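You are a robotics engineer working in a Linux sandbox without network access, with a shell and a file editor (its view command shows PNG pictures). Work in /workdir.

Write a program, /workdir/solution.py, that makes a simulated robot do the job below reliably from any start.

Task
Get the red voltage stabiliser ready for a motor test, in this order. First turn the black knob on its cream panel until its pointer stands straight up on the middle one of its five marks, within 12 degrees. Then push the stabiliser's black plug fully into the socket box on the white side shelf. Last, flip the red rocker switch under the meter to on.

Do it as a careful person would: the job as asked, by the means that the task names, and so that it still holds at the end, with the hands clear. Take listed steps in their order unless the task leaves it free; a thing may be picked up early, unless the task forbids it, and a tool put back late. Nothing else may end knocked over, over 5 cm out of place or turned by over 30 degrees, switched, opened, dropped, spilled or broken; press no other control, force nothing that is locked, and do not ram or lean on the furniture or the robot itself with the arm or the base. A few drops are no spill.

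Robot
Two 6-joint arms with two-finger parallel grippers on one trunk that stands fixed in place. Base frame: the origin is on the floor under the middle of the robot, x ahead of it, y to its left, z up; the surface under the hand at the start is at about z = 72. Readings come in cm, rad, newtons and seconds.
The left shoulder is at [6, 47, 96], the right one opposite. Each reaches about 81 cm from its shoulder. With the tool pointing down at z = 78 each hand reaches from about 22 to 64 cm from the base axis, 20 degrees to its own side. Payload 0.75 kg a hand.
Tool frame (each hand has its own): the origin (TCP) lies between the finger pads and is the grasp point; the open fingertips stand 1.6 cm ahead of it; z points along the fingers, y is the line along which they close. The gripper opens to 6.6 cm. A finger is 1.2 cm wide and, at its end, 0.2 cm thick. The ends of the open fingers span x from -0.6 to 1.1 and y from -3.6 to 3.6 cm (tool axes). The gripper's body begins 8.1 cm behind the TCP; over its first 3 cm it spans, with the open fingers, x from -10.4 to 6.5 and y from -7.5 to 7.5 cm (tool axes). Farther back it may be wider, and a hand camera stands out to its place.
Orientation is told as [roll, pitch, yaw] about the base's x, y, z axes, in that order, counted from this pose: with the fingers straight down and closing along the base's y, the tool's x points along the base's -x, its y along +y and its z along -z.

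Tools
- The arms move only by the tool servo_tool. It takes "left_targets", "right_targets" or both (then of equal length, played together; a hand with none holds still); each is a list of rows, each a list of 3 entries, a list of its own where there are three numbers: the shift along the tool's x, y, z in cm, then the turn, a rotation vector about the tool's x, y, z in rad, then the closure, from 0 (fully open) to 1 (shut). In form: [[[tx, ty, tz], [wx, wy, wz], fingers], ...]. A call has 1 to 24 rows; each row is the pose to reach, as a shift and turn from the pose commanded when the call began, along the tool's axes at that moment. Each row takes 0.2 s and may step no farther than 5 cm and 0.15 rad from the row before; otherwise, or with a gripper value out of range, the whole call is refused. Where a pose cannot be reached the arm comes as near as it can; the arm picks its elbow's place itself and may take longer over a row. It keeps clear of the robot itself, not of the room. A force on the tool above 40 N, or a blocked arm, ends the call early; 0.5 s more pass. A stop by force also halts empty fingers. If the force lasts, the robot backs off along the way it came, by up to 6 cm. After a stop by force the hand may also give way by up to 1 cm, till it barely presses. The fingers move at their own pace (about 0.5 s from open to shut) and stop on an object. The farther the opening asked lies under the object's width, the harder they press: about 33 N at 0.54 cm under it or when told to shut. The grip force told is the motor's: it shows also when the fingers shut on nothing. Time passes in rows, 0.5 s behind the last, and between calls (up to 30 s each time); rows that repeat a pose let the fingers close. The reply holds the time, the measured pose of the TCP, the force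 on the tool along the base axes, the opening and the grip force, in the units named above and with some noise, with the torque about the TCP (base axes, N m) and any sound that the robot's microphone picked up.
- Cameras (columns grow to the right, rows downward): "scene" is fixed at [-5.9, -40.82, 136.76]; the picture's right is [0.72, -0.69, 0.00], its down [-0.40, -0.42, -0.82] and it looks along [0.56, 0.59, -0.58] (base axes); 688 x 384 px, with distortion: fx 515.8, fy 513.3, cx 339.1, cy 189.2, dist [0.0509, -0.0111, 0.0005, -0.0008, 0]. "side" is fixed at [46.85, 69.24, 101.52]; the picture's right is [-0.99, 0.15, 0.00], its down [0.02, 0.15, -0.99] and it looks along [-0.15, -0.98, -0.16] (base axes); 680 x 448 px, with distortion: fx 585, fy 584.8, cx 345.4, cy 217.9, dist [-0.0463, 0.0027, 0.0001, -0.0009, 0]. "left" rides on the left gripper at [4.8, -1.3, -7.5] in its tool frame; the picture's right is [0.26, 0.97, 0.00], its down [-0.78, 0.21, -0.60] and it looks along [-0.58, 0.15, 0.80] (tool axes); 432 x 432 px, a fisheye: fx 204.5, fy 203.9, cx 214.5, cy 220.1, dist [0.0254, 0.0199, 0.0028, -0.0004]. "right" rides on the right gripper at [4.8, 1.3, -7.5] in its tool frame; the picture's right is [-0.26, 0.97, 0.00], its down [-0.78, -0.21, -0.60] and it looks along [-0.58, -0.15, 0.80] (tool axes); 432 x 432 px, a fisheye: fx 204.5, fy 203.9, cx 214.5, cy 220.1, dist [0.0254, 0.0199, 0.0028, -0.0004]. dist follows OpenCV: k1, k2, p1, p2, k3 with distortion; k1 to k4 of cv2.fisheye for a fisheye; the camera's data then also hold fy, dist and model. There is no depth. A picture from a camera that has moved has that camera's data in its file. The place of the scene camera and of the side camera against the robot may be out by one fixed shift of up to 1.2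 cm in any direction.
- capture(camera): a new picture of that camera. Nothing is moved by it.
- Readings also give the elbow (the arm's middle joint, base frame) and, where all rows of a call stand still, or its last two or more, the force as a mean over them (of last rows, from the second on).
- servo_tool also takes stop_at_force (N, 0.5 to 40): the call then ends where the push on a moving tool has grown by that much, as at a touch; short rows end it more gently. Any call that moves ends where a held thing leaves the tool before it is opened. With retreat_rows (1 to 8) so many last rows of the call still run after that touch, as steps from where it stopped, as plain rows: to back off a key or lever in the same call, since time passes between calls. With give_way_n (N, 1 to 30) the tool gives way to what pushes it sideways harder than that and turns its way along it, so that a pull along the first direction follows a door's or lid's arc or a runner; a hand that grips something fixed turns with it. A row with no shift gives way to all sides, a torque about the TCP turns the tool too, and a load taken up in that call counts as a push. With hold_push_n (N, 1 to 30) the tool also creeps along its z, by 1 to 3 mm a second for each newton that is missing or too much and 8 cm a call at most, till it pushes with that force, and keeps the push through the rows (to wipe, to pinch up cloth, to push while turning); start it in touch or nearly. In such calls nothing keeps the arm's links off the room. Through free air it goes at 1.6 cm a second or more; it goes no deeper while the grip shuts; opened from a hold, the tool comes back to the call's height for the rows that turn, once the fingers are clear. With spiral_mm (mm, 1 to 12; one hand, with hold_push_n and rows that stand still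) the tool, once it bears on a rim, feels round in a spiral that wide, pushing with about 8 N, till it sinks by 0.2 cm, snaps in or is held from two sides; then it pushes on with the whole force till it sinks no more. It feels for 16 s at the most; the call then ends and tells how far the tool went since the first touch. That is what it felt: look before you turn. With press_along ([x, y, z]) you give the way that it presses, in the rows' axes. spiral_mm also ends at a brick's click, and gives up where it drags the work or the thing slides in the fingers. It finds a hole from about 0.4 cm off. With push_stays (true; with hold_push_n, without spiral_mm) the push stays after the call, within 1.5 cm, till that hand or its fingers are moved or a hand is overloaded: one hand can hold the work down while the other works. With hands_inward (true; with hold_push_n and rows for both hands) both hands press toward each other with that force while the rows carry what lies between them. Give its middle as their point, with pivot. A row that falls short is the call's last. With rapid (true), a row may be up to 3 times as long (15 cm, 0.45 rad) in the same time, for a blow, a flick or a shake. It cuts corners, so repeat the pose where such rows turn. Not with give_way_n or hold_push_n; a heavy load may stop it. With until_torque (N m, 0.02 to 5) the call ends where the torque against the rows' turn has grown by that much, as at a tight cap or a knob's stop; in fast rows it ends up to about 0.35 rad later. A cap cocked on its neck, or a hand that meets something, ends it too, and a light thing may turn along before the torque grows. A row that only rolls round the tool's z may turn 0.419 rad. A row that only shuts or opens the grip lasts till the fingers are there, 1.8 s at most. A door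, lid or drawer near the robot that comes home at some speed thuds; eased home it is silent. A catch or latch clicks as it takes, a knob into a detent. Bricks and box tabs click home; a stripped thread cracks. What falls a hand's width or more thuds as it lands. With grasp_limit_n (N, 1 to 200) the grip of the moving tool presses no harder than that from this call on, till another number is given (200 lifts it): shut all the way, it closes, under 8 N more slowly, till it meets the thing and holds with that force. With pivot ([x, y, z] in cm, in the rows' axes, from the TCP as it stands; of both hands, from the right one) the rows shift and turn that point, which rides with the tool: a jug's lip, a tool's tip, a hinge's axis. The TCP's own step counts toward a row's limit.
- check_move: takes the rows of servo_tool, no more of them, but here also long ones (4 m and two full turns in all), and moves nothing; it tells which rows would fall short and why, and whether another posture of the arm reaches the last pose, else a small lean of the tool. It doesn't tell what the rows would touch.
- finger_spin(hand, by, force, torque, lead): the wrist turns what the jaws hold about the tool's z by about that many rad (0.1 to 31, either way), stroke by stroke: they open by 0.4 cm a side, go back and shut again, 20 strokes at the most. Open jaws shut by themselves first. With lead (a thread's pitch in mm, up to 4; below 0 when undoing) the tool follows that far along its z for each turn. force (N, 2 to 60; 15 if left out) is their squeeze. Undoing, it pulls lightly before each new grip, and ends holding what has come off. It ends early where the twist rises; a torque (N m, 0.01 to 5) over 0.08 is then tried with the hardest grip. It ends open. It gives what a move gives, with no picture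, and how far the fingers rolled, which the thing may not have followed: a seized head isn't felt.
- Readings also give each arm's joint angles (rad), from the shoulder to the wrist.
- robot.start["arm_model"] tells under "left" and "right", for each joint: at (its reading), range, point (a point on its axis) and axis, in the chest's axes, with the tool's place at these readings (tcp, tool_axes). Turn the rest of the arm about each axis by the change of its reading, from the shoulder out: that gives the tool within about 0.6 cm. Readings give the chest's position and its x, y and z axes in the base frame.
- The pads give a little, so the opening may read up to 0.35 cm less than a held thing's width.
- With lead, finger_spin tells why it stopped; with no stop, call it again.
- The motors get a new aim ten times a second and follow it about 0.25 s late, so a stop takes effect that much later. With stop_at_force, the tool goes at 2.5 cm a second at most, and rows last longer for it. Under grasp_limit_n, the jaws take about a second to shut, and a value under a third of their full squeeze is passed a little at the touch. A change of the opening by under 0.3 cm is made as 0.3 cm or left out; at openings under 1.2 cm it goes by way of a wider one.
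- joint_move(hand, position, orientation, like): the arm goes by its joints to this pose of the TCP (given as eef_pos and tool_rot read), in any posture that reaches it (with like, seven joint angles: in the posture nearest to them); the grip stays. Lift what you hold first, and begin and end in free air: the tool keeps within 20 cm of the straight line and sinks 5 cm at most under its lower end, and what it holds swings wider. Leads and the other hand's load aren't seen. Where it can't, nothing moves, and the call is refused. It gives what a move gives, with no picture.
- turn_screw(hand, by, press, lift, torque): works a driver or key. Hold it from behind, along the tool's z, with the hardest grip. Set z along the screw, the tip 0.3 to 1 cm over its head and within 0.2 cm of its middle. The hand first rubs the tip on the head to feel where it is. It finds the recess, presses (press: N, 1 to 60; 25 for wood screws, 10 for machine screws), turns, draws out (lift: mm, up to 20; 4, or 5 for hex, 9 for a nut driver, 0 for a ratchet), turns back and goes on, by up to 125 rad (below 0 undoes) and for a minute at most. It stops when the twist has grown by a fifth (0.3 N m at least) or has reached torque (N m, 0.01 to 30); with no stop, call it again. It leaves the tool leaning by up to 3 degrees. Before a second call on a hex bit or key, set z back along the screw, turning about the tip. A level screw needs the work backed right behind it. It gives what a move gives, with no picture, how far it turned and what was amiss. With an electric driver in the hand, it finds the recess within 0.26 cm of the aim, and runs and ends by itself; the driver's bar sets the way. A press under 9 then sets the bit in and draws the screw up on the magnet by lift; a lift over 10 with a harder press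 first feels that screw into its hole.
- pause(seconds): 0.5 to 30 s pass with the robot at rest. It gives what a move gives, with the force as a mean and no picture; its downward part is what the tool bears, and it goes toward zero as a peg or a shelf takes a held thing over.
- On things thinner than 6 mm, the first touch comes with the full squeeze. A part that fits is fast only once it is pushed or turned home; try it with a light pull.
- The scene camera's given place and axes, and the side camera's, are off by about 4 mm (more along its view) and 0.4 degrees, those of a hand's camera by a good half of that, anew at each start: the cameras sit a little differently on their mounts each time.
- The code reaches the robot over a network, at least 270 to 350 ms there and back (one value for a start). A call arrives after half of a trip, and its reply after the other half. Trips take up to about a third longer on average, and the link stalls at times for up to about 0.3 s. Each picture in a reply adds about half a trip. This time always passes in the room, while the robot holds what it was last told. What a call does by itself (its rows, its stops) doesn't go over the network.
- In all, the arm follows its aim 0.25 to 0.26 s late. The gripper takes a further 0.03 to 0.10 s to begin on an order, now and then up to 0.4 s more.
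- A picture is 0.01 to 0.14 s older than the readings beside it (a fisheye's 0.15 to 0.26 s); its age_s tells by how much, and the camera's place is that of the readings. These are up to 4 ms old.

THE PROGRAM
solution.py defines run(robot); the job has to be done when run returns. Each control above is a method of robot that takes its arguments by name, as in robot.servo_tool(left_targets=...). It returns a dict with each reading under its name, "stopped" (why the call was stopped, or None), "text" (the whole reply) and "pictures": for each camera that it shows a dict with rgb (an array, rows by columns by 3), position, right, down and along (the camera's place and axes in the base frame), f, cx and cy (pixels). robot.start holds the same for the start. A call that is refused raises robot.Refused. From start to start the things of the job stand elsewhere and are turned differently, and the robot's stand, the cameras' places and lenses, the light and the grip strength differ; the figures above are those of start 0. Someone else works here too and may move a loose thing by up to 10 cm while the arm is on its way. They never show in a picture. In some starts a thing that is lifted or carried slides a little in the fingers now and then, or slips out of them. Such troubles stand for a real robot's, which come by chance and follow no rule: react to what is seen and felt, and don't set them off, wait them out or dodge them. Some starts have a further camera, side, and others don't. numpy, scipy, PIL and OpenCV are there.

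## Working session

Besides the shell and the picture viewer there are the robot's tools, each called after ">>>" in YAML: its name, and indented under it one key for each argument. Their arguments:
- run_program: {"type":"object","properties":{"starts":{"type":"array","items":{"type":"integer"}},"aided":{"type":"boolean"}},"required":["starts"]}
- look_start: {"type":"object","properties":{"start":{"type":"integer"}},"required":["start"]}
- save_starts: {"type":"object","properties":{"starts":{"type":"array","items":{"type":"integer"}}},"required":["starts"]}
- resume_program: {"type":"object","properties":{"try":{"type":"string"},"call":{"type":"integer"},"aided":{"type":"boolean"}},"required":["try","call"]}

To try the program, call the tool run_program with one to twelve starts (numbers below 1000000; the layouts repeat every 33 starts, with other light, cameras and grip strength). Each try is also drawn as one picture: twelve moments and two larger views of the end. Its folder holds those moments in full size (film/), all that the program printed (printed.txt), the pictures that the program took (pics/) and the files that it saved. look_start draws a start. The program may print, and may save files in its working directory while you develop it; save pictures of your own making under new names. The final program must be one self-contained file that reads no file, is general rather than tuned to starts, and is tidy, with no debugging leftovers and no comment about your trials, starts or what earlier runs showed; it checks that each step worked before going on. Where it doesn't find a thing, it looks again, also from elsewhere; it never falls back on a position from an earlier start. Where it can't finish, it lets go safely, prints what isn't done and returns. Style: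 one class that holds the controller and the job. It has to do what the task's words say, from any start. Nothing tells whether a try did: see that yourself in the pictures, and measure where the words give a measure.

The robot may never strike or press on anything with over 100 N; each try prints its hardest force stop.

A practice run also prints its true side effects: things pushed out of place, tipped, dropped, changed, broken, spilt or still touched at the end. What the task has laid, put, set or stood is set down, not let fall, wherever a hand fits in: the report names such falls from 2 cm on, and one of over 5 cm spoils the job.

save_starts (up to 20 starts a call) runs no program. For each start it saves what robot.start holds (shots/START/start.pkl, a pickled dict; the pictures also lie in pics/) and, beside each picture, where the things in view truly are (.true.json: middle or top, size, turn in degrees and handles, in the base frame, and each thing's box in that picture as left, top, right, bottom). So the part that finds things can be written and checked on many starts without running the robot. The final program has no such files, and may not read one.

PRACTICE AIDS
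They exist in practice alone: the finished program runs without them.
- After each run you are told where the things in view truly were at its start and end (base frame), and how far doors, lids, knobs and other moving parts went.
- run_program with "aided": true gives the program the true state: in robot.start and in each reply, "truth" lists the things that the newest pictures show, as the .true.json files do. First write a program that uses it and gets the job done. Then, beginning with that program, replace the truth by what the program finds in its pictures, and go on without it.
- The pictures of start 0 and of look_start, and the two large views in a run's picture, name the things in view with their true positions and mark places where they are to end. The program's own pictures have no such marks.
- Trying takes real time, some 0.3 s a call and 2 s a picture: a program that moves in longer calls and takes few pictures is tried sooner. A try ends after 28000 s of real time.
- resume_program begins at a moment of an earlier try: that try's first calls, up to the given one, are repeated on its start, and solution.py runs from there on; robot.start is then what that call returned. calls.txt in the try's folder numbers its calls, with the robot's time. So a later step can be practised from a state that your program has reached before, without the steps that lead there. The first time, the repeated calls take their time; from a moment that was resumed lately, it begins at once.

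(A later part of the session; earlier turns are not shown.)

```bash
cd /workdir && ls && ls dev runs | head -150 && wc -l src/* && cat dev/build.sh dev/w.py dev/hook.py
```

```text
dev
pics
runs
shots
solution.py
src
start0
dev:
a10.py
a11.py
a12.py
a13.py
a14.py
a15.py
a16.py
a17.py
a18.py
a2.py
a3.py
a4.py
a5.py
a6.py
a7.py
a8.py
a9.py
b1.py
b2.py
b3.py
base.py
build.sh
c1.py
c10.py
c11.py
c12.py
c13.py
c2.py
c3.py
c4.py
c5.py
c6.py
c7.py
c8.py
c9.py
calib.py
cam.py
core0.py
e1.py
e10.py
e11.py
e2.py
e3.py
e4.py
e5.py
e6.py
e7.py
e8.py
e9.py
ed.py
g1.py
hook.py
k1.npz
k1.py
k2.pkl
k2.py
k3.pkl
k3.py
kin.py
lib.py
m.png
m2.png
mont.py
n1.py
pan.pkl
plot.py
resume.sh
s1.py
s2.py
s3.py
s4.py
s5.py
summ.py
t1.py
t2.py
t3.py
tr.py
w.py

runs:
003_start0
004_start0
005_start2
005_start3
006_start0
007_start1
007_start17
008_start1
008_start29
008_start8
009_start2
009_start3
010_start2
010_start3
011_start1
011_start3
012_start1
012_start3
013_start0
013_start13
014_start1
015_start1
016_start1
017_start0
017_start2
017_start7
018_start1
019_start1
020_start0
020_start1
020_start3
021_start13
021_start15
021_start17
021_start2
021_start23
021_start29
021_start4
021_start5
021_start6
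021_start7
021_start8
022_start17
022_start29
022_start3
023_start42
023_start43
023_start44
023_start45
023_start47
023_start49
023_start51
023_start52
023_start53
023_start54
   68 src/00_head.py
  214 src/10_vision.py
  254 src/20_shapes.py
  141 src/30_arm.py
  269 src/40_control.py
  168 src/50_look.py
   38 src/60_knob.py
   61 src/65_find.py
  212 src/70_plug.py
   41 src/80_switch.py
   48 src/90_run.py
 1514 total
#!/bin/bash
cd /workdir; if [ -n "$1" ]; then cat src/*.py dev/hook.py dev/$1.py > solution.py; else cat src/*.py > solution.py; fi; python -c "import solution"; rm -rf __pycache__
def run(robot):
    tap=Tap(robot); j=Job(tap); watch(j,tap)
    try: j.do()
    finally:
        finish(j,tap); t=open('trace.txt').read()
        print('SUM',{k:t.count('> '+k) for k in 'turn_knob find_plug confirm_plug restand_plug take_plug push_plug press_rocker'.split()})


# ---- development hooks (never part of the final program)
import pickle, time
np.set_printoptions(precision=2, suppress=True, linewidth=170)
import builtins
def print(*a, **k):
    if a and str(a[0]).startswith(('Trouble', 'Not done', 'left [', 'SUM', 'checkpoint')): builtins.print(*a, **k)
    if 'robot_run' in globals():
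        with open('trace.txt', 'a') as f: builtins.print(*a, **k, file=f)
    elif not (a and str(a[0]).startswith(('Trouble', 'Not done', 'left [', 'SUM', 'checkpoint'))): builtins.print(*a, **k)
class Tap:
    def __init__(self, robot):
        globals()['robot_run'] = 1; self._r = robot; self.start = robot.start; self.Refused = robot.Refused; self.log = []; self.truth = {}
        self._note('start', {}, robot.start)
    def _note(self, name, kw, rep):
        for t in rep.get('truth') or []: self.truth[t['name']] = t
        self.log.append(dict(call=name, kw=kw, rep=dict(rep)))
    def __getattr__(self, name):
        def call(**kw):
            rep = getattr(self._r, name)(**kw); self._note(name, kw, rep)
            if rep.get('stopped'): print('   [call %d %s stopped: %s]' % (len([l for l in self.log if 'call' in l]) - 1, name, rep['stopped']))
            return rep
        return call
def true_frames(T):
    v=T['voltage stabiliser']; a=v['yaw']*DEG; n=np.array([-np.sin(a),np.cos(a),0])
    panel=facing(np.r_[v['centre'][:2],72]+14.55*n,n,np.cross(UP,n))
    socket=pose(np.r_[T['socket']['centre'][:2],73.4],UP*T['socket']['yaw']*DEG)
    p=T['stabiliser plug']; plug=pose(np.r_[p['centre'][:2],p['centre'][2]+.85],UP*p['yaw']*DEG)@pose((0,1.0,0))
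    return panel,socket,plug
def watch(job, tap):
    fit0 = job.fit
    def fit(view, shape, guess, spread, radius):
        T, q = fit0(view, shape, guess, spread, radius)
        k = max(i for i, l in enumerate(tap.log) if l.get('call') in ('capture', 'start'))
        d = twist(guess, T)
        tap.log.append(dict(fit=shape.__name__, pic=k, hand=getattr(getattr(view, 'arm', None), 'hand', None), place=view.place.copy(), guess=guess, spread=spread, radius=radius, T=T, q=q, free=np.packbits(view.free > 0)))
        print('   fit#%d %s q=%.2f moved %s %s' % (len(tap.log) - 1, shape.__name__[:-6], q, d[:3], (d[3:] / DEG).round(1)))
        return T, q
    job.fit = fit
    def traced(name):
        f = getattr(job, name)
        def g(*a, **k):
            print('>', name, *[x.hand if hasattr(x, 'hand') else round(x, 2) for x in a if hasattr(x, 'hand') or isinstance(x, float)], 'call', len([l for l in tap.log if 'call' in l]) - 1)
            return f(*a, **k)
        setattr(job, name, g)
    for name in TRACE:
        if hasattr(job, name): traced(name)
TRACE = 'turn_knob set_knob plug_in switch_on survey find_plug confirm_plug take_plug restand_plug stand_plug push_plug press_rocker'.split()
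def finish(job, tap):
    tap.log.append(dict(end=1, offset=[a.offset for a in job.arms], mount=[a.mount for a in job.arms], panel=job.panel, socket=job.socket))
    print('offsets', *[(a.offset / DEG).round(1) for a in job.arms])
    pickle.dump(tap.log, open('log.pkl', 'wb'))
def checkpoint(job, tap, name, **extra):
    import copy
    state={k:v for k,v in job.__dict__.items() if k!='robot' and not callable(v)}; state['now']={k:v for k,v in job.now.items() if k not in('pictures','truth')}
    call=len([l for l in tap.log if 'call' in l])-1
    tap.log.append(dict(checkpoint=name,at=call,state=pickle.dumps((state,extra,tap.truth,[k for k in tap.start['pictures']]))))
    print('checkpoint',name,'call',call)
def restore(robot,blob):
    import base64,zlib
    state,extra,truth,cams=pickle.loads(zlib.decompress(base64.b64decode(blob))); tap=Tap(robot); tap.truth=truth; tap.start=dict(robot.start,pictures={k:None for k in cams})
    j=Job.__new__(Job); j.__dict__.update(state); j.robot=tap; watch(j,tap); return j,tap,extra
def rel(j,tap):
    P,S,G=true_frames(tap.truth); S=S if (S[:3,0]@j.socket[:3,0])>0 else S@pose(turn=UP*np.pi)
    d=inv(S)@G; return 'true plug in socket %s yaw %.1f tilt %d'%(d[:3,3],bearing(d[:3,0])/DEG,tap.truth['stabiliser plug']['tilt'])
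```

```bash
cd /workdir && cat src/00_head* src/10_vision* src/20_shapes*
```

```text
"""Set the stabiliser's knob, plug the stabiliser in and switch it on.

Lengths are in cm and angles in rad. A pose is a 4 x 4 matrix; world poses are in the base frame.
"""
import itertools
import re
from types import SimpleNamespace

import cv2
import numpy as np
from scipy.optimize import least_squares, nnls
from scipy.spatial.transform import Rotation

UP = np.array([0.0, 0.0, 1.0])
HANDS = ("left", "right")
TOOL_DOWN = np.diag([-1.0, 1.0, -1.0])
DEG = np.pi / 180
WIDE, SHUT = 6.6, 0.0


def unit(v):
    v = np.asarray(v, float)
    return v / np.maximum(np.linalg.norm(v, axis=-1, keepdims=True), 1e-12)


def pose(shift=(0, 0, 0), turn=(0, 0, 0)):
    """A pose from a shift and a rotation vector or matrix."""
    turn = np.asarray(turn, float)
    T = np.eye(4)
    T[:3, :3] = turn if turn.ndim == 2 else cv2.Rodrigues(turn)[0]
    T[:3, 3] = shift
    return T


def inv(T):
    return pose(-T[:3, :3].T @ T[:3, 3], T[:3, :3].T)


def rotvec(T):
    return Rotation.from_matrix(T[:3, :3]).as_rotvec()


def apply(T, points):
    return np.asarray(points, float) @ T[:3, :3].T + T[:3, 3]


def facing(place, z, x):
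    """The pose at `place` with this z axis and its x axis as near to `x` as can be."""
    z = unit(z)
    x = unit(np.asarray(x, float) - z * np.dot(x, z))
    return pose(place, np.column_stack([x, np.cross(z, x), z]))


def blend(A, B, t):
    step = inv(A) @ B
    return A @ pose(t * step[:3, 3], t * rotvec(step))


def gap(A, B):
    """Distance and angle between two poses."""
    return np.linalg.norm(A[:3, 3] - B[:3, 3]), np.linalg.norm(rotvec(inv(A) @ B))


def box_distance(points, T, low, high):
    local = apply(inv(T), points)
    out = np.maximum(np.asarray(low) - local, local - np.asarray(high))
    return np.linalg.norm(np.maximum(out, 0), axis=-1) + np.minimum(out.max(-1), 0)


# ---------------------------------------------------------------------------- pictures

def project(view, points):
    """Pixels of points that are given in the camera's axes."""
    pic = view.pic
    d = pic.get("dist", np.zeros(5))
    x, y, z = np.moveaxis(points, -1, 0)
    if pic.get("model") == "fisheye":
        r = np.maximum(np.hypot(x, y), 1e-9)
        t = np.arctan2(r, z)
        s = t * t
        k = t * (1 + s * (d[0] + s * (d[1] + s * (d[2] + s * d[3])))) / r
        u, v = x * k, y * k
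    else:
        x, y = x / np.maximum(z, 1e-3), y / np.maximum(z, 1e-3)
        s = np.minimum(x * x + y * y, 1.5)
        k = 1 + s * (d[0] + s * (d[1] + s * d[4]))
        u = x * k + 2 * d[2] * x * y + d[3] * (s + 2 * x * x)
        v = y * k + d[2] * (s + 2 * y * y) + 2 * d[3] * x * y
    pixels = np.stack([pic["f"] * u + pic["cx"], pic.get("fy", pic["f"]) * v + pic["cy"]], -1)
    return np.clip(pixels, -3000, 3000)


def sight(view, pixels):
    """World directions of pixels."""
    pic = view.pic
    flat = (np.reshape(pixels, (-1, 2)) - (pic["cx"], pic["cy"])) / (pic["f"], pic.get("fy", pic["f"]))
    r = np.maximum(np.linalg.norm(flat, axis=1, keepdims=True), 1e-9)
    t = np.linspace(0, 1.5 if pic.get("model") == "fisheye" else 0.85, 200)
    radius = project(view, np.column_stack([np.sin(t), 0 * t, np.cos(t)]))[:, 0] - pic["cx"]
    t = np.interp(r, radius / pic["f"], t)
    return np.hstack([flat / r * np.sin(t), np.cos(t)]) @ view.place[:3, :3].T


def on_level(view, pixels, height):
    """World points at this height that the pixels show (far away for rays that miss it)."""
    rays, eye = sight(view, pixels), view.place[:3, 3]
    return eye + rays * ((height - eye[2]) / np.minimum(rays[:, 2:], -1e-3))


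def sample(image, pixels):
    flat = np.asarray(pixels, np.float32).reshape(-1, pixels.shape[-2], 2)
    values = cv2.remap(image, flat, None, cv2.INTER_LINEAR, borderMode=cv2.BORDER_CONSTANT)
    return values.reshape(pixels.shape[:-1] + image.shape[2:])


def make_view(pic, place):
    """A picture with its camera's pose, prepared for finding edges."""
    rgb = np.asarray(pic["rgb"], np.float32)
    view = SimpleNamespace(pic=pic, place=place, rgb=rgb, maps=None)
    view.light = cv2.GaussianBlur(np.sqrt(rgb @ np.float32([0.2, 0.6, 0.2]) + 4), (0, 0), 0.7)
    soft = cv2.GaussianBlur(rgb, (0, 0), 1.3)
    view.tint = np.sqrt(soft[..., 0] + 4) - np.sqrt(soft[..., 2] + 4)
    view.free = np.zeros(rgb.shape[:2], np.float32)
    view.free[3:-3, 3:-3] = 1
    if pic.get("model") == "fisheye":
        rows, columns = np.indices(view.free.shape)
        view.free *= np.hypot(columns - pic["cx"], rows - pic["cy"]) < 1.1 * pic["f"]
    return view


def hide(view, corners):
    """Leave out what lies behind the polygon with these world corners."""
    t = np.linspace(0, 1, 9)[:, None]
    border = np.vstack([a + t * (b - a) for a, b in zip(corners, np.roll(corners, -1, 0))])
    cv2.fillPoly(view.free, [np.int32(np.round(project(view, apply(inv(view.place), border))))], 0)


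# An outline is an array of rows (point, tangent, kind). Seen in the picture, a STEP is brighter
# on the left of its tangent, an EDGE is a step either way and a LINE is thin and dark.
STEP, EDGE, LINE = 0, 1, 2


def path(corners, kind, spacing=0.5, closed=False):
    corners = np.asarray(corners, float)
    rows = []
    for a, b in zip(corners, np.roll(corners, -1, 0) if closed else corners[1:]):
        n = max(1, round(np.linalg.norm(b - a) / spacing))
        rows += [np.r_[a + (b - a) * (i + 0.5) / n, unit(b - a), kind] for i in range(n)]
    return np.array(rows)


def ring(x, y, z, radius, kind, count, bright_inside=False):
    t = np.arange(count) * 2 * np.pi / count
    c, s, one, way = np.cos(t), np.sin(t), np.ones(count), 1 if bright_inside else -1
    return np.column_stack([x + radius * c, y + radius * s, z * one,
                            -way * s, way * c, 0 * one, kind * one])


def frame(x, y, z, width, height, kind, spacing=0.5, bright_inside=False):
    turns = [(-1, -1), (1, -1), (1, 1), (-1, 1)][::1 if bright_inside else -1]
    return path([(x + a * width / 2, y + b * height / 2, z) for a, b in turns], kind, spacing, True)


def drawn(view, shape, T):
    """The outline of `shape` at the world pose T, with its pixels and their normals."""
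    seen = inv(view.place) @ T
    outline = shape(inv(seen)[:3, 3])
    points = apply(seen, outline[:, :3])
    pixels = project(view, points)
    along = unit(project(view, points + 0.01 * outline[:, 3:6] @ seen[:3, :3].T) - pixels)
    return outline, pixels, np.column_stack([along[:, 1], -along[:, 0]])


def edge_maps(view, pad):
    """How well each pixel answers to each kind of edge in each of 16 directions."""
    if view.maps is None:
        slopes = [[cv2.Sobel(image, cv2.CV_32F, dx, 1 - dx, scale=1 / 8) for dx in (1, 0)]
                  for image in (cv2.GaussianBlur(view.light, (0, 0), 0.7), 2 * view.tint)]
        total = sum(gx * gx + gy * gy for gx, gy in slopes) + 0.012
        maps = np.zeros((2, 16) + view.free.shape, np.float32)
        for k in range(16):
            c, s = np.cos(k * np.pi / 8), np.sin(k * np.pi / 8)
            light, tint = [np.float32(gx * c + gy * s) for gx, gy in slopes]
            either = ((light * light + tint * tint) / total) ** 2
            for kind, answer in ((STEP, either * (light > 0)), (EDGE, either)):
                answer = cv2.blur(cv2.dilate(answer, np.ones((3, 3))), (3, 3))
                maps[kind, k] = np.where(view.free > 0, answer, 0.15)
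        view.maps = np.pad(maps, ((0, 0), (0, 0), (pad, pad), (pad, pad)), constant_values=0.15)
    return view.maps


def search(view, shape, guesses, radius, keep=4, stride=2):
    """Slide each guess over the picture by up to `radius` pixels.

    Gives the best few as (score, guess, the pixel to which the guess's origin has slid).
    """
    pad = 128
    maps = edge_maps(view, pad)
    windows = np.lib.stride_tricks.sliding_window_view(maps, (2 * radius + 1,) * 2, (2, 3))
    found = []
    for T in guesses:
        outline, pixels, normals = drawn(view, shape, T)
        corner = np.clip(np.int32(np.round(pixels)) + pad - radius, 0,
                         np.array(windows.shape[3:1:-1]) - 1)
        way = np.int32(np.round(np.arctan2(normals[:, 1], normals[:, 0]) * 8 / np.pi)) % 16
        kind = np.minimum(np.int32(outline[:, 6]), EDGE)
        score = windows[kind, way, corner[:, 1], corner[:, 0], ::stride, ::stride].mean(0)
        row, column = np.unravel_index(score.argmax(), score.shape)
        origin = project(view, apply(inv(view.place), T[:3, 3]))
        found.append((score.max(), T, origin + np.array([column, row]) * stride - radius))
    return sorted(found, key=lambda item: -item[0])[:keep]


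def swung(view, T, pixel):
    """The pose T, turned about the camera until its origin shows at this pixel."""
    eye = view.place[:3, 3]
    old, new = unit(T[:3, 3] - eye), sight(view, pixel)[0]
    axis = np.cross(old, new)
    return pose(eye, unit(axis) * np.arctan2(np.linalg.norm(axis), old @ new)) @ pose(-eye) @ T


def nearest_edges(view, kinds, pixels, normals, reach):
    """For each outline point, the way along its normal to a fitting edge, and its strength."""
    steps = np.arange(-2 * reach - 4, 2 * reach + 5) / 2
    grid = pixels[:, None] + steps[:, None] * normals[:, None]
    side = 0.7 * normals[:, None, ::-1] * (1, -1)
    light, tint = [sum(sample(image, grid + k * side) for k in (-1, 0, 1)) / 3
                   for image in (view.light, view.tint)]
    rise, change = [image[:, 4:-2] - image[:, 2:-4] for image in (light, tint)]
    dip = 0.8 * (np.minimum(light[:, 6:], light[:, :-6]) - light[:, 3:-3])
    answer = np.choose(np.int32(kinds)[:, None], [rise, np.hypot(rise, 2 * change), dip])
    answer = np.maximum(answer, 0) * (sample(view.free, grid[:, 3:-3]) > 0.99)
    before, middle, after = answer[:, :-2], answer[:, 1:-1], answer[:, 2:]
    strength = middle ** 2 / (middle ** 2 + 0.012) * ((middle >= before) & (middle > after))
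    steps = steps[4:-4]
    best = (strength * middle ** 0.25 * np.exp(-0.7 * (steps / reach) ** 2)).argmax(1)
    a, b, c, strength = [v[np.arange(len(best)), best] for v in (before, middle, after, strength)]
    return steps[best] + np.clip(0.25 * (c - a) / np.maximum(2 * b - a - c, 1e-6), -0.3, 0.3), strength


def refine(view, shape, T, spread, prior=None, reaches=(5, 4, 3, 2, 2, 1.5)):
    """Fit the pose T to the picture's edges.

    `spread` tells how far it may stray from `prior`, in shifts and turns along the prior's axes.
    Gives the pose, the share of the visible outline that lies on edges and the share in view.
    """
    prior = T if prior is None else prior
    stiffness = np.diag(1 / np.square(spread))
    back = inv(view.place)
    for reach in reaches:
        outline, pixels, normals = drawn(view, shape, T)
        way, strength = nearest_edges(view, outline[:, 6], pixels, normals, reach)
        goal = pixels + way[:, None] * normals
        slopes = np.column_stack([
            ((project(view, apply(back @ T @ pose(d[:3], d[3:]), outline[:, :3])) - pixels)
             * normals).sum(1) for d in 1e-4 * np.eye(6)]) / 1e-4
        for _ in range(3):
            miss = ((goal - project(view, apply(back @ T, outline[:, :3]))) * normals).sum(1)
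            weight = 2 * strength / (1 + (miss / (0.35 * reach)) ** 2) ** 2
            off = inv(prior) @ T
            step = np.linalg.solve((slopes.T * weight) @ slopes + stiffness,
                                   (slopes.T * weight) @ miss - stiffness @ np.r_[off[:3, 3], rotvec(off)])
            T = T @ pose(step[:3], step[3:])
    free = sample(view.free, pixels) > 0.99
    return T, (strength * np.exp(-(miss / 1.0) ** 2))[free].sum() / max(free.sum(), 1), free.mean()


def locate(view, shape, guess, spread, radius, tries=60):
    """Find a shape near a guessed pose: gives the pose, its fit and the share of it in view."""
    random = np.random.default_rng(0)
    best = refine(view, shape, guess, spread)
    centre = guess
    for scale in (1, 0.5, 0.25):
        draws = scale * np.asarray(spread) * random.uniform(-1.3, 1.3, (tries, 6))
        origin = project(view, apply(inv(view.place), centre[:3, 3]))
        guesses = [swung(view, centre @ pose(d[:3], d[3:]), origin) for d in draws]
        for _, T, pixel in search(view, shape, guesses, max(4, int(radius * scale ** 2)), 4):
            fit = refine(view, shape, swung(view, T, pixel), spread, guess)
            best = max(best, fit, key=lambda f: f[1] * min(f[2] + 0.4, 1))
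        centre = best[0]
    return best



# ---------------------------------------------------------------------------- the things
# A shape gives its outline as seen from `eye`, both in the thing's own axes.
# Panel: origin on the bench under its middle, x to the viewer's right, y up, z out of it.
# Socket: origin between its holes, x along them, z up.
# Plug: origin in the middle of its body, x along its two pins, the cord toward -y, z up.

CASE = (-10.75, 0, -29.5), (10.75, 17.2, 0)
KNOB = np.array([4.25, 7.6, 0.0])
ROCKER = np.array([-7.37, 3.69, 0.0])
LAMP = np.array([-3.76, 3.99, 0.09])
PLUG_HALF = np.array([1.68, 1.22, 1.13])
PIN_X, PIN_END, SEATED = 1.06, 2.8, 1.3
FINGERTIP = np.array([-0.13, 0.0, 1.6])
BENCH, SHELF, SOCKET_TOP, LOOSE_HEIGHT = 72.0, 69.0, 73.4, 4.3
CARRY_HEIGHT = SOCKET_TOP + PIN_END + 1.5

# Boxes in the socket's axes: the pipe beside it; its plate, its box, the shelf and the bench.
BENCH_EDGE = -10.0
PIPE = (7.1, -0.8, -9), (9.1, 1.4, 150)
FURNITURE = [((-4.2, -4.2, -5), (4.2, 4.2, 0)), ((-4.8, -4.8, -5), (4.8, 4.8, -1)),
             ((-7.3, -30, -7), (7, 30, SHELF - SOCKET_TOP)),
             ((-150, -150, -7), (BENCH_EDGE, 30, BENCH - SOCKET_TOP))]


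def rod(eye, axis, centres, radii, stations, kind=EDGE):
    """The outline of the hull of round rods that run along one axis."""
    across = [(axis + 1) % 3, (axis + 2) % 3]
    way = np.asarray(centres, float) - eye[across]
    far, mean = np.linalg.norm(way, axis=1), way.mean(0)
    bearing = np.arctan2(mean[0] * way[:, 1] - mean[1] * way[:, 0], way @ mean)
    if np.ptp(bearing) > 2.4 or far.min() < 1.2 * np.max(radii):
        return np.zeros((0, 7))
    rows = np.zeros((2, len(stations), 7))
    for side, row in zip((-1, 1), rows):
        k = (side * bearing + np.max(radii) / far).argmax()
        t = np.arctan2(way[k, 1], way[k, 0]) + side * (np.pi / 2 + np.arcsin(np.mean(radii) / far[k]))
        row[:, axis], row[:, 6] = stations, kind
        row[:, across] = centres[k] + np.outer(radii, (np.cos(t), np.sin(t)))
        row[:, 3:6] = unit(row[-1, :3] - row[0, :3])
    return rows.reshape(-1, 7)


def raised(eye, outline, height):
    """The outline of a boss: as it is on the viewer's side, at this height on the other."""
    rows = outline.copy()
    outward = np.column_stack([-rows[:, 4], rows[:, 3]])
    rows[((eye[:2] - rows[:, :2]) * outward).sum(1) < 0, 2] = height
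    return rows


def panel_shape(eye):
    return np.vstack([
        raised(eye, frame(-5.26, 11.11, 0, 6.86, 5.69, STEP, 0.8), 0.41),
        frame(-5.26, 11.11, 0.39, 6.28, 5.11, STEP, 0.75, bright_inside=True),
        raised(eye, frame(*ROCKER, 1.42, 2.06, STEP, 0.65), 0.55),
        ring(*LAMP, 0.54, EDGE, 8),
        raised(eye, ring(*KNOB, 1.85, STEP, 24), 1.35),
        path([(-10.49, 2, 0), (-10.49, 16.93, 0), (10.43, 16.93, 0), (10.43, 1.5, 0)], EDGE, 1.3),
        path([(-8, 0.73, 0), (10, 0.73, 0)], STEP, 1.3)])


SOCKET_PLATE = frame(0, 0, 0, 8.39, 8.39, EDGE, 0.8)
SOCKET_FACE = np.vstack([ring(0, 0, 0, 2.47, LINE, 32)] + [ring(x, 0, 0, 0.2, STEP, 8) for x in (-PIN_X, PIN_X)])


def socket_shape(eye):
    return np.vstack([raised(eye, SOCKET_PLATE, -0.16), SOCKET_FACE])


def plug_shape(eye):
    body = []
    for axis, (count, radius) in enumerate(((9, 0.25), (6, 0.41), (6, 0.5))):
        b, c = np.roll(PLUG_HALF, -axis)[1:] - radius
        body.append(rod(eye, axis, [(b, c), (b, -c), (-b, c), (-b, -c)], radius,
                        np.linspace(-1, 1, count) * (PLUG_HALF[axis] - 0.45)))
    parts = np.vstack(
        [rod(eye, 1, [(0, 0)], np.linspace(0.6, 0.41, 6), np.linspace(-1.4, -3.1, 6))]
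        + [rod(eye, 2, [(x, 0)], 0.175, np.linspace(-1.4, -2.65, 5)) for x in (-PIN_X, PIN_X)]
        + [(x + d, 0.15 * np.sign(eye[1]), -PIN_END, 1, 0, 0, EDGE) for x in (-PIN_X, PIN_X) for d in (-0.04, 0.04)]
        + [(0.41 * np.sin(t), -3.22, 0.41 * np.cos(t), np.cos(t), 0, -np.sin(t), EDGE) for t in (-0.7, -0.25, 0.25, 0.7)])
    toward = parts[:, None, :3] + np.linspace(0, 5, 21)[:, None] * unit(eye - parts[:, :3])[:, None]
    return np.vstack(body + [parts[(np.abs(toward) - PLUG_HALF).max(2).min(1) > 0.05]])


def finger_shape(eye):
    """The open fingers, in the tool's axes."""
    lines = [[(0.86, 3.3, 1.6), (-0.13, 3.3, 1.6), (-2.53, 3.95, -5.22)],
             [(-1.71, 4.0, -5.58), (0.22, 3.49, -0.15), (1.05, 3.88, -4.3)],
             [(0.86, 3.3, 1.6), (1.85, 3.92, -3.79)], [(0.84, 3.55, 1.6), (1.91, 5.63, -3.6)],
             [(-1.71, 4.0, -5.58), (1.37, 4.04, -5.59)]]
    return np.vstack([path(np.multiply(line, (1, side, 1)), EDGE) for line in lines for side in (-1, 1)])


def finger_edges(opening):
    """Points along the fingers' edges, in the tool's axes."""
    lines = [((0.86, 0, 1.6), (1.85, 0.6, -3.8)), ((-0.13, 0, 1.6), (-2.5, 0.65, -5.2)),
             ((0.86, 0.25, 1.6), (1.9, 2.3, -3.6)), ((-0.13, 0.25, 1.6), (-1.9, 2.3, -3.6))]
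    points = np.vstack([np.linspace(a, b, 12) for a, b in lines]) + (0, opening / 2, 0)
    return np.vstack([points, points * (1, -1, 1)])


def hide_fingers(view, tool, opening):
    corners = np.array([(1.1, 0.3, 1.75), (1, -0.12, 1.75), (-0.3, -0.12, 1.75), (-2.8, 0.5, -5.2),
                        (-2.2, 0.5, -8), (2.9, 0.5, -8), (3.1, 2.4, -5.4), (2.1, 2.4, -3.6)])
    for side in (-1, 1):
        hide(view, apply(tool, (corners + (0, opening / 2, 0)) * (1, side, 1)))
    view.free[385:] = 0


def upright_panel(x, y, heading):
    out = np.array([np.cos(heading), np.sin(heading), 0])
    return facing((x, y, BENCH), out, np.cross(UP, out))


def find_case(views):
    """The panel's pose, roughly, from the red of the stabiliser's case in the pictures."""
    low, high = np.array(CASE)
    grid = (np.array(list(itertools.product(range(5), repeat=2))) + 0.5) / 5
    points, normals, areas = [], [], []
    for axis, end in ((0, 0), (0, 1), (1, 1), (2, 0), (2, 1)):
        points.append(low + np.insert(grid, axis, end, 1) * (high - low))
        normals.append(np.tile(np.eye(3)[axis] * (2 * end - 1), (len(grid), 1)))
        areas.append(np.full(len(grid), np.delete(high - low, axis).prod()))
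    points, normals, areas = np.vstack(points), np.vstack(normals), np.concatenate(areas)
    is_front = normals[:, 2] > 0
    reds = []
    for view in views:
        r, g, b = np.moveaxis(cv2.GaussianBlur(view.rgb, (0, 0), 1.5), -1, 0)
        red = (r - 2 * g + b) / (r + g + b + 30)
        red = np.clip((red - np.median(red[view.free > 0]) - 0.03) / 0.04, 0, 1) * (r > b)
        reds.append(cv2.GaussianBlur(np.float32(red - 0.25) * view.free, (0, 0), 2))

    def score(places):
        frames = np.array([upright_panel(x, y, heading) for x, y, heading in places])
        world = points @ frames[:, :3, :3].transpose(0, 2, 1) + frames[:, None, :3, 3]
        outward = normals @ frames[:, :3, :3].transpose(0, 2, 1)
        total = 0
        for view, red in zip(views, reds):
            eye = view.place[:3, 3]
            nearness = np.linalg.norm(eye - (50, 0, BENCH)) / np.linalg.norm(eye - world, axis=-1)
            shown = np.maximum((unit(eye - world) * outward).sum(-1), 0) * areas * nearness ** 2
            seen = sample(red, project(view, apply(inv(view.place), world)))
            total = total + (shown * np.where(is_front, -np.maximum(seen, 0), seen)).sum(1)
        return total

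    random = np.random.default_rng(0)
    places = np.array([(x, y, np.arctan2(-y, -x) + turn * DEG) for x in range(20, 80, 4)
                       for y in range(-60, 61, 4) for turn in (-20, 0, 20)])
    for scale in (1, 0.6, 0.35, 0.2):
        best = places[score(places).argmax()]
        places = np.vstack([best, best + scale * random.normal(size=(200, 3)) * (3, 3, 0.1)])
    return upright_panel(*best)


def scan(view, shape, stances, region, spread, keep=8):
    """Search a picture for a thing that rests in one of these stances (poses over the origin).

    `region` tells which world points come into question. Gives (fit, pose) pairs, best first.
    """
    height, (rows, columns) = stances[0][2, 3], view.free.shape
    tiles = np.array([(u, v) for v in range(24, rows, 48) for u in range(24, columns, 48)], float)
    found = []
    for pixel, point in zip(tiles, on_level(view, tiles, height)):
        u, v = np.int32(pixel)
        if region(point) and view.free[v - 24:v + 24, u - 24:u + 24].mean() > 0.25:
            found += search(view, shape, [pose(point - UP * height) @ T for T in stances], 24, 2)
    fits = []
    for _, T, pixel in sorted(found, key=lambda item: -item[0])[:2 * keep]:
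        T = pose(on_level(view, pixel, height)[0], T[:3, :3])
        T, fit, shown = refine(view, shape, T, spread, reaches=(3, 2, 2, 1.5, 1.5))
        fits.append((fit * min(shown + 0.2, 1), T))
    return sorted(fits, key=lambda item: -item[0])[:keep]


def agreed(findings, chance):
    """Rank the poses found in several pictures by how far their fits, together, beat chance."""
    ranked = []
    for fit, T in sorted(itertools.chain(*findings), key=lambda item: -item[0]):
        support = [max([other - chance for other, U in found if gap(T, U)[0] < 3.5] + [0]) for found in findings]
        ranked.append((sum(support) + 0.5 * fit, T))
    poses = []
    for _, T in sorted(ranked, key=lambda item: -item[0]):
        if all(gap(T, U)[0] > 3.5 for U in poses):
            poses.append(T)
    return poses


def pointer_angle(view, panel):
    """How far clockwise from straight up the knob points, or None where that doesn't show.

    The pointer is a white stroke on one half of a dark bar whose long edges may glint.
    """
    def ridge(across, width):
        return (1 - (across / width) ** 2 / 2) * np.exp(-(across / width) ** 2 / 4)

    face = np.array([(x, y, 2.15) for x, y in itertools.product(np.arange(-20, 21) * 0.08, repeat=2)
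                     if np.hypot(x, y) < 1.6])
    pixels = project(view, apply(inv(view.place) @ panel, KNOB + face))
    if sample(view.free, pixels).mean() < 0.9:
        return None
    seen = sample(view.light, pixels)
    seen = seen - np.median(seen)
    fits = []
    for angle, aside in itertools.product(np.arange(-110, 111, 2) * DEG, np.linspace(-0.12, 0.12, 5)):
        across, along, _ = apply(pose((aside, 0, 0), UP * angle), face).T
        parts = [ridge(across, 0.11) * np.clip((along - 0.4) / 0.3, 0, 1),
                 ridge(across - 0.29, 0.09), ridge(across + 0.29, 0.09)]
        weights, rest = nnls(np.column_stack(parts), seen)
        fits.append((seen @ seen - rest ** 2, angle, weights[0]))
    score, angle, white = max(fits)
    rival = max(other for other, turn, _ in fits if abs(turn - angle) > 25 * DEG)
    return angle if white > 1 and score > 1.3 * rival else None


def lamp_lit(view, panel):
    """Whether the pilot lamp outshines the panel round it, or None where it doesn't show."""
    seen = inv(view.place) @ panel
    lamp, beside = [project(view, apply(seen, ring(*LAMP, radius, EDGE, 16)[:, :3])) for radius in (0.25, 1.3)]
    if sample(view.free, lamp).min() < 1:
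        return None
    return np.median(sample(view.rgb, lamp)[:, 0]) > 0.95 * np.median(sample(view.rgb, beside)[:, 0])


def knob_grip(panel, pitch, roll):
    """The tool's pose on the knob: pitched down, then rolled anticlockwise about the knob's axis."""
    lean = facing((0, 0, 1.3), (0, -np.sin(pitch), -np.cos(pitch)), (0, -1, 0))
    return panel @ pose(KNOB, UP * roll) @ lean @ pose((-0.33, 0, -1))


def plug_grip(side, tilt):
    """The tool's pose in the plug's axes: across its body, leaning toward one side of its y."""
    return facing((0, 0, 0.4), (0, side * np.sin(tilt), -np.cos(tilt)), (0, -side, 0)) @ pose((-0.33, 0, -0.7))


def sleeve_grip(side, tilt, roll):
    """Like plug_grip, but on the cord's sleeve, for a plug whose body has no room beside it."""
    lean = facing((0, -2.2 if side > 0 else -2.9, 0), (0, side * np.sin(tilt), -np.cos(tilt)), (0, -side, 0))
    return pose(turn=(0, roll, 0)) @ lean @ pose((-0.36, 0, -1))


def hide_plug(view, plug):
    corners = np.array(list(itertools.product((-1, 1), repeat=3)))
    boxes = [((0, 0, 0), PLUG_HALF + 0.1), ((0, -3, 0), (0.6, 2, 0.6))]
    for middle, half in boxes + [((x, 0, -2), (0.27, 0.27, 1.05)) for x in (-PIN_X, PIN_X)]:
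        pixels = project(view, apply(inv(view.place) @ plug, middle + corners * half))
        cv2.fillConvexPoly(view.free, cv2.convexHull(np.int32(np.round(pixels))), 0)


def rocker_touch(panel, pitch, turn, height):
    """The tool's pose with its shut fingertips this far out from the rocker's upper half."""
    lean = facing((0, 0, 0), (0, -np.sin(pitch), -np.cos(pitch)), (0, -1, 0))
    return panel @ pose(ROCKER + (0, 0.85, height), (0, turn, 0)) @ lean @ pose(-FINGERTIP)
```

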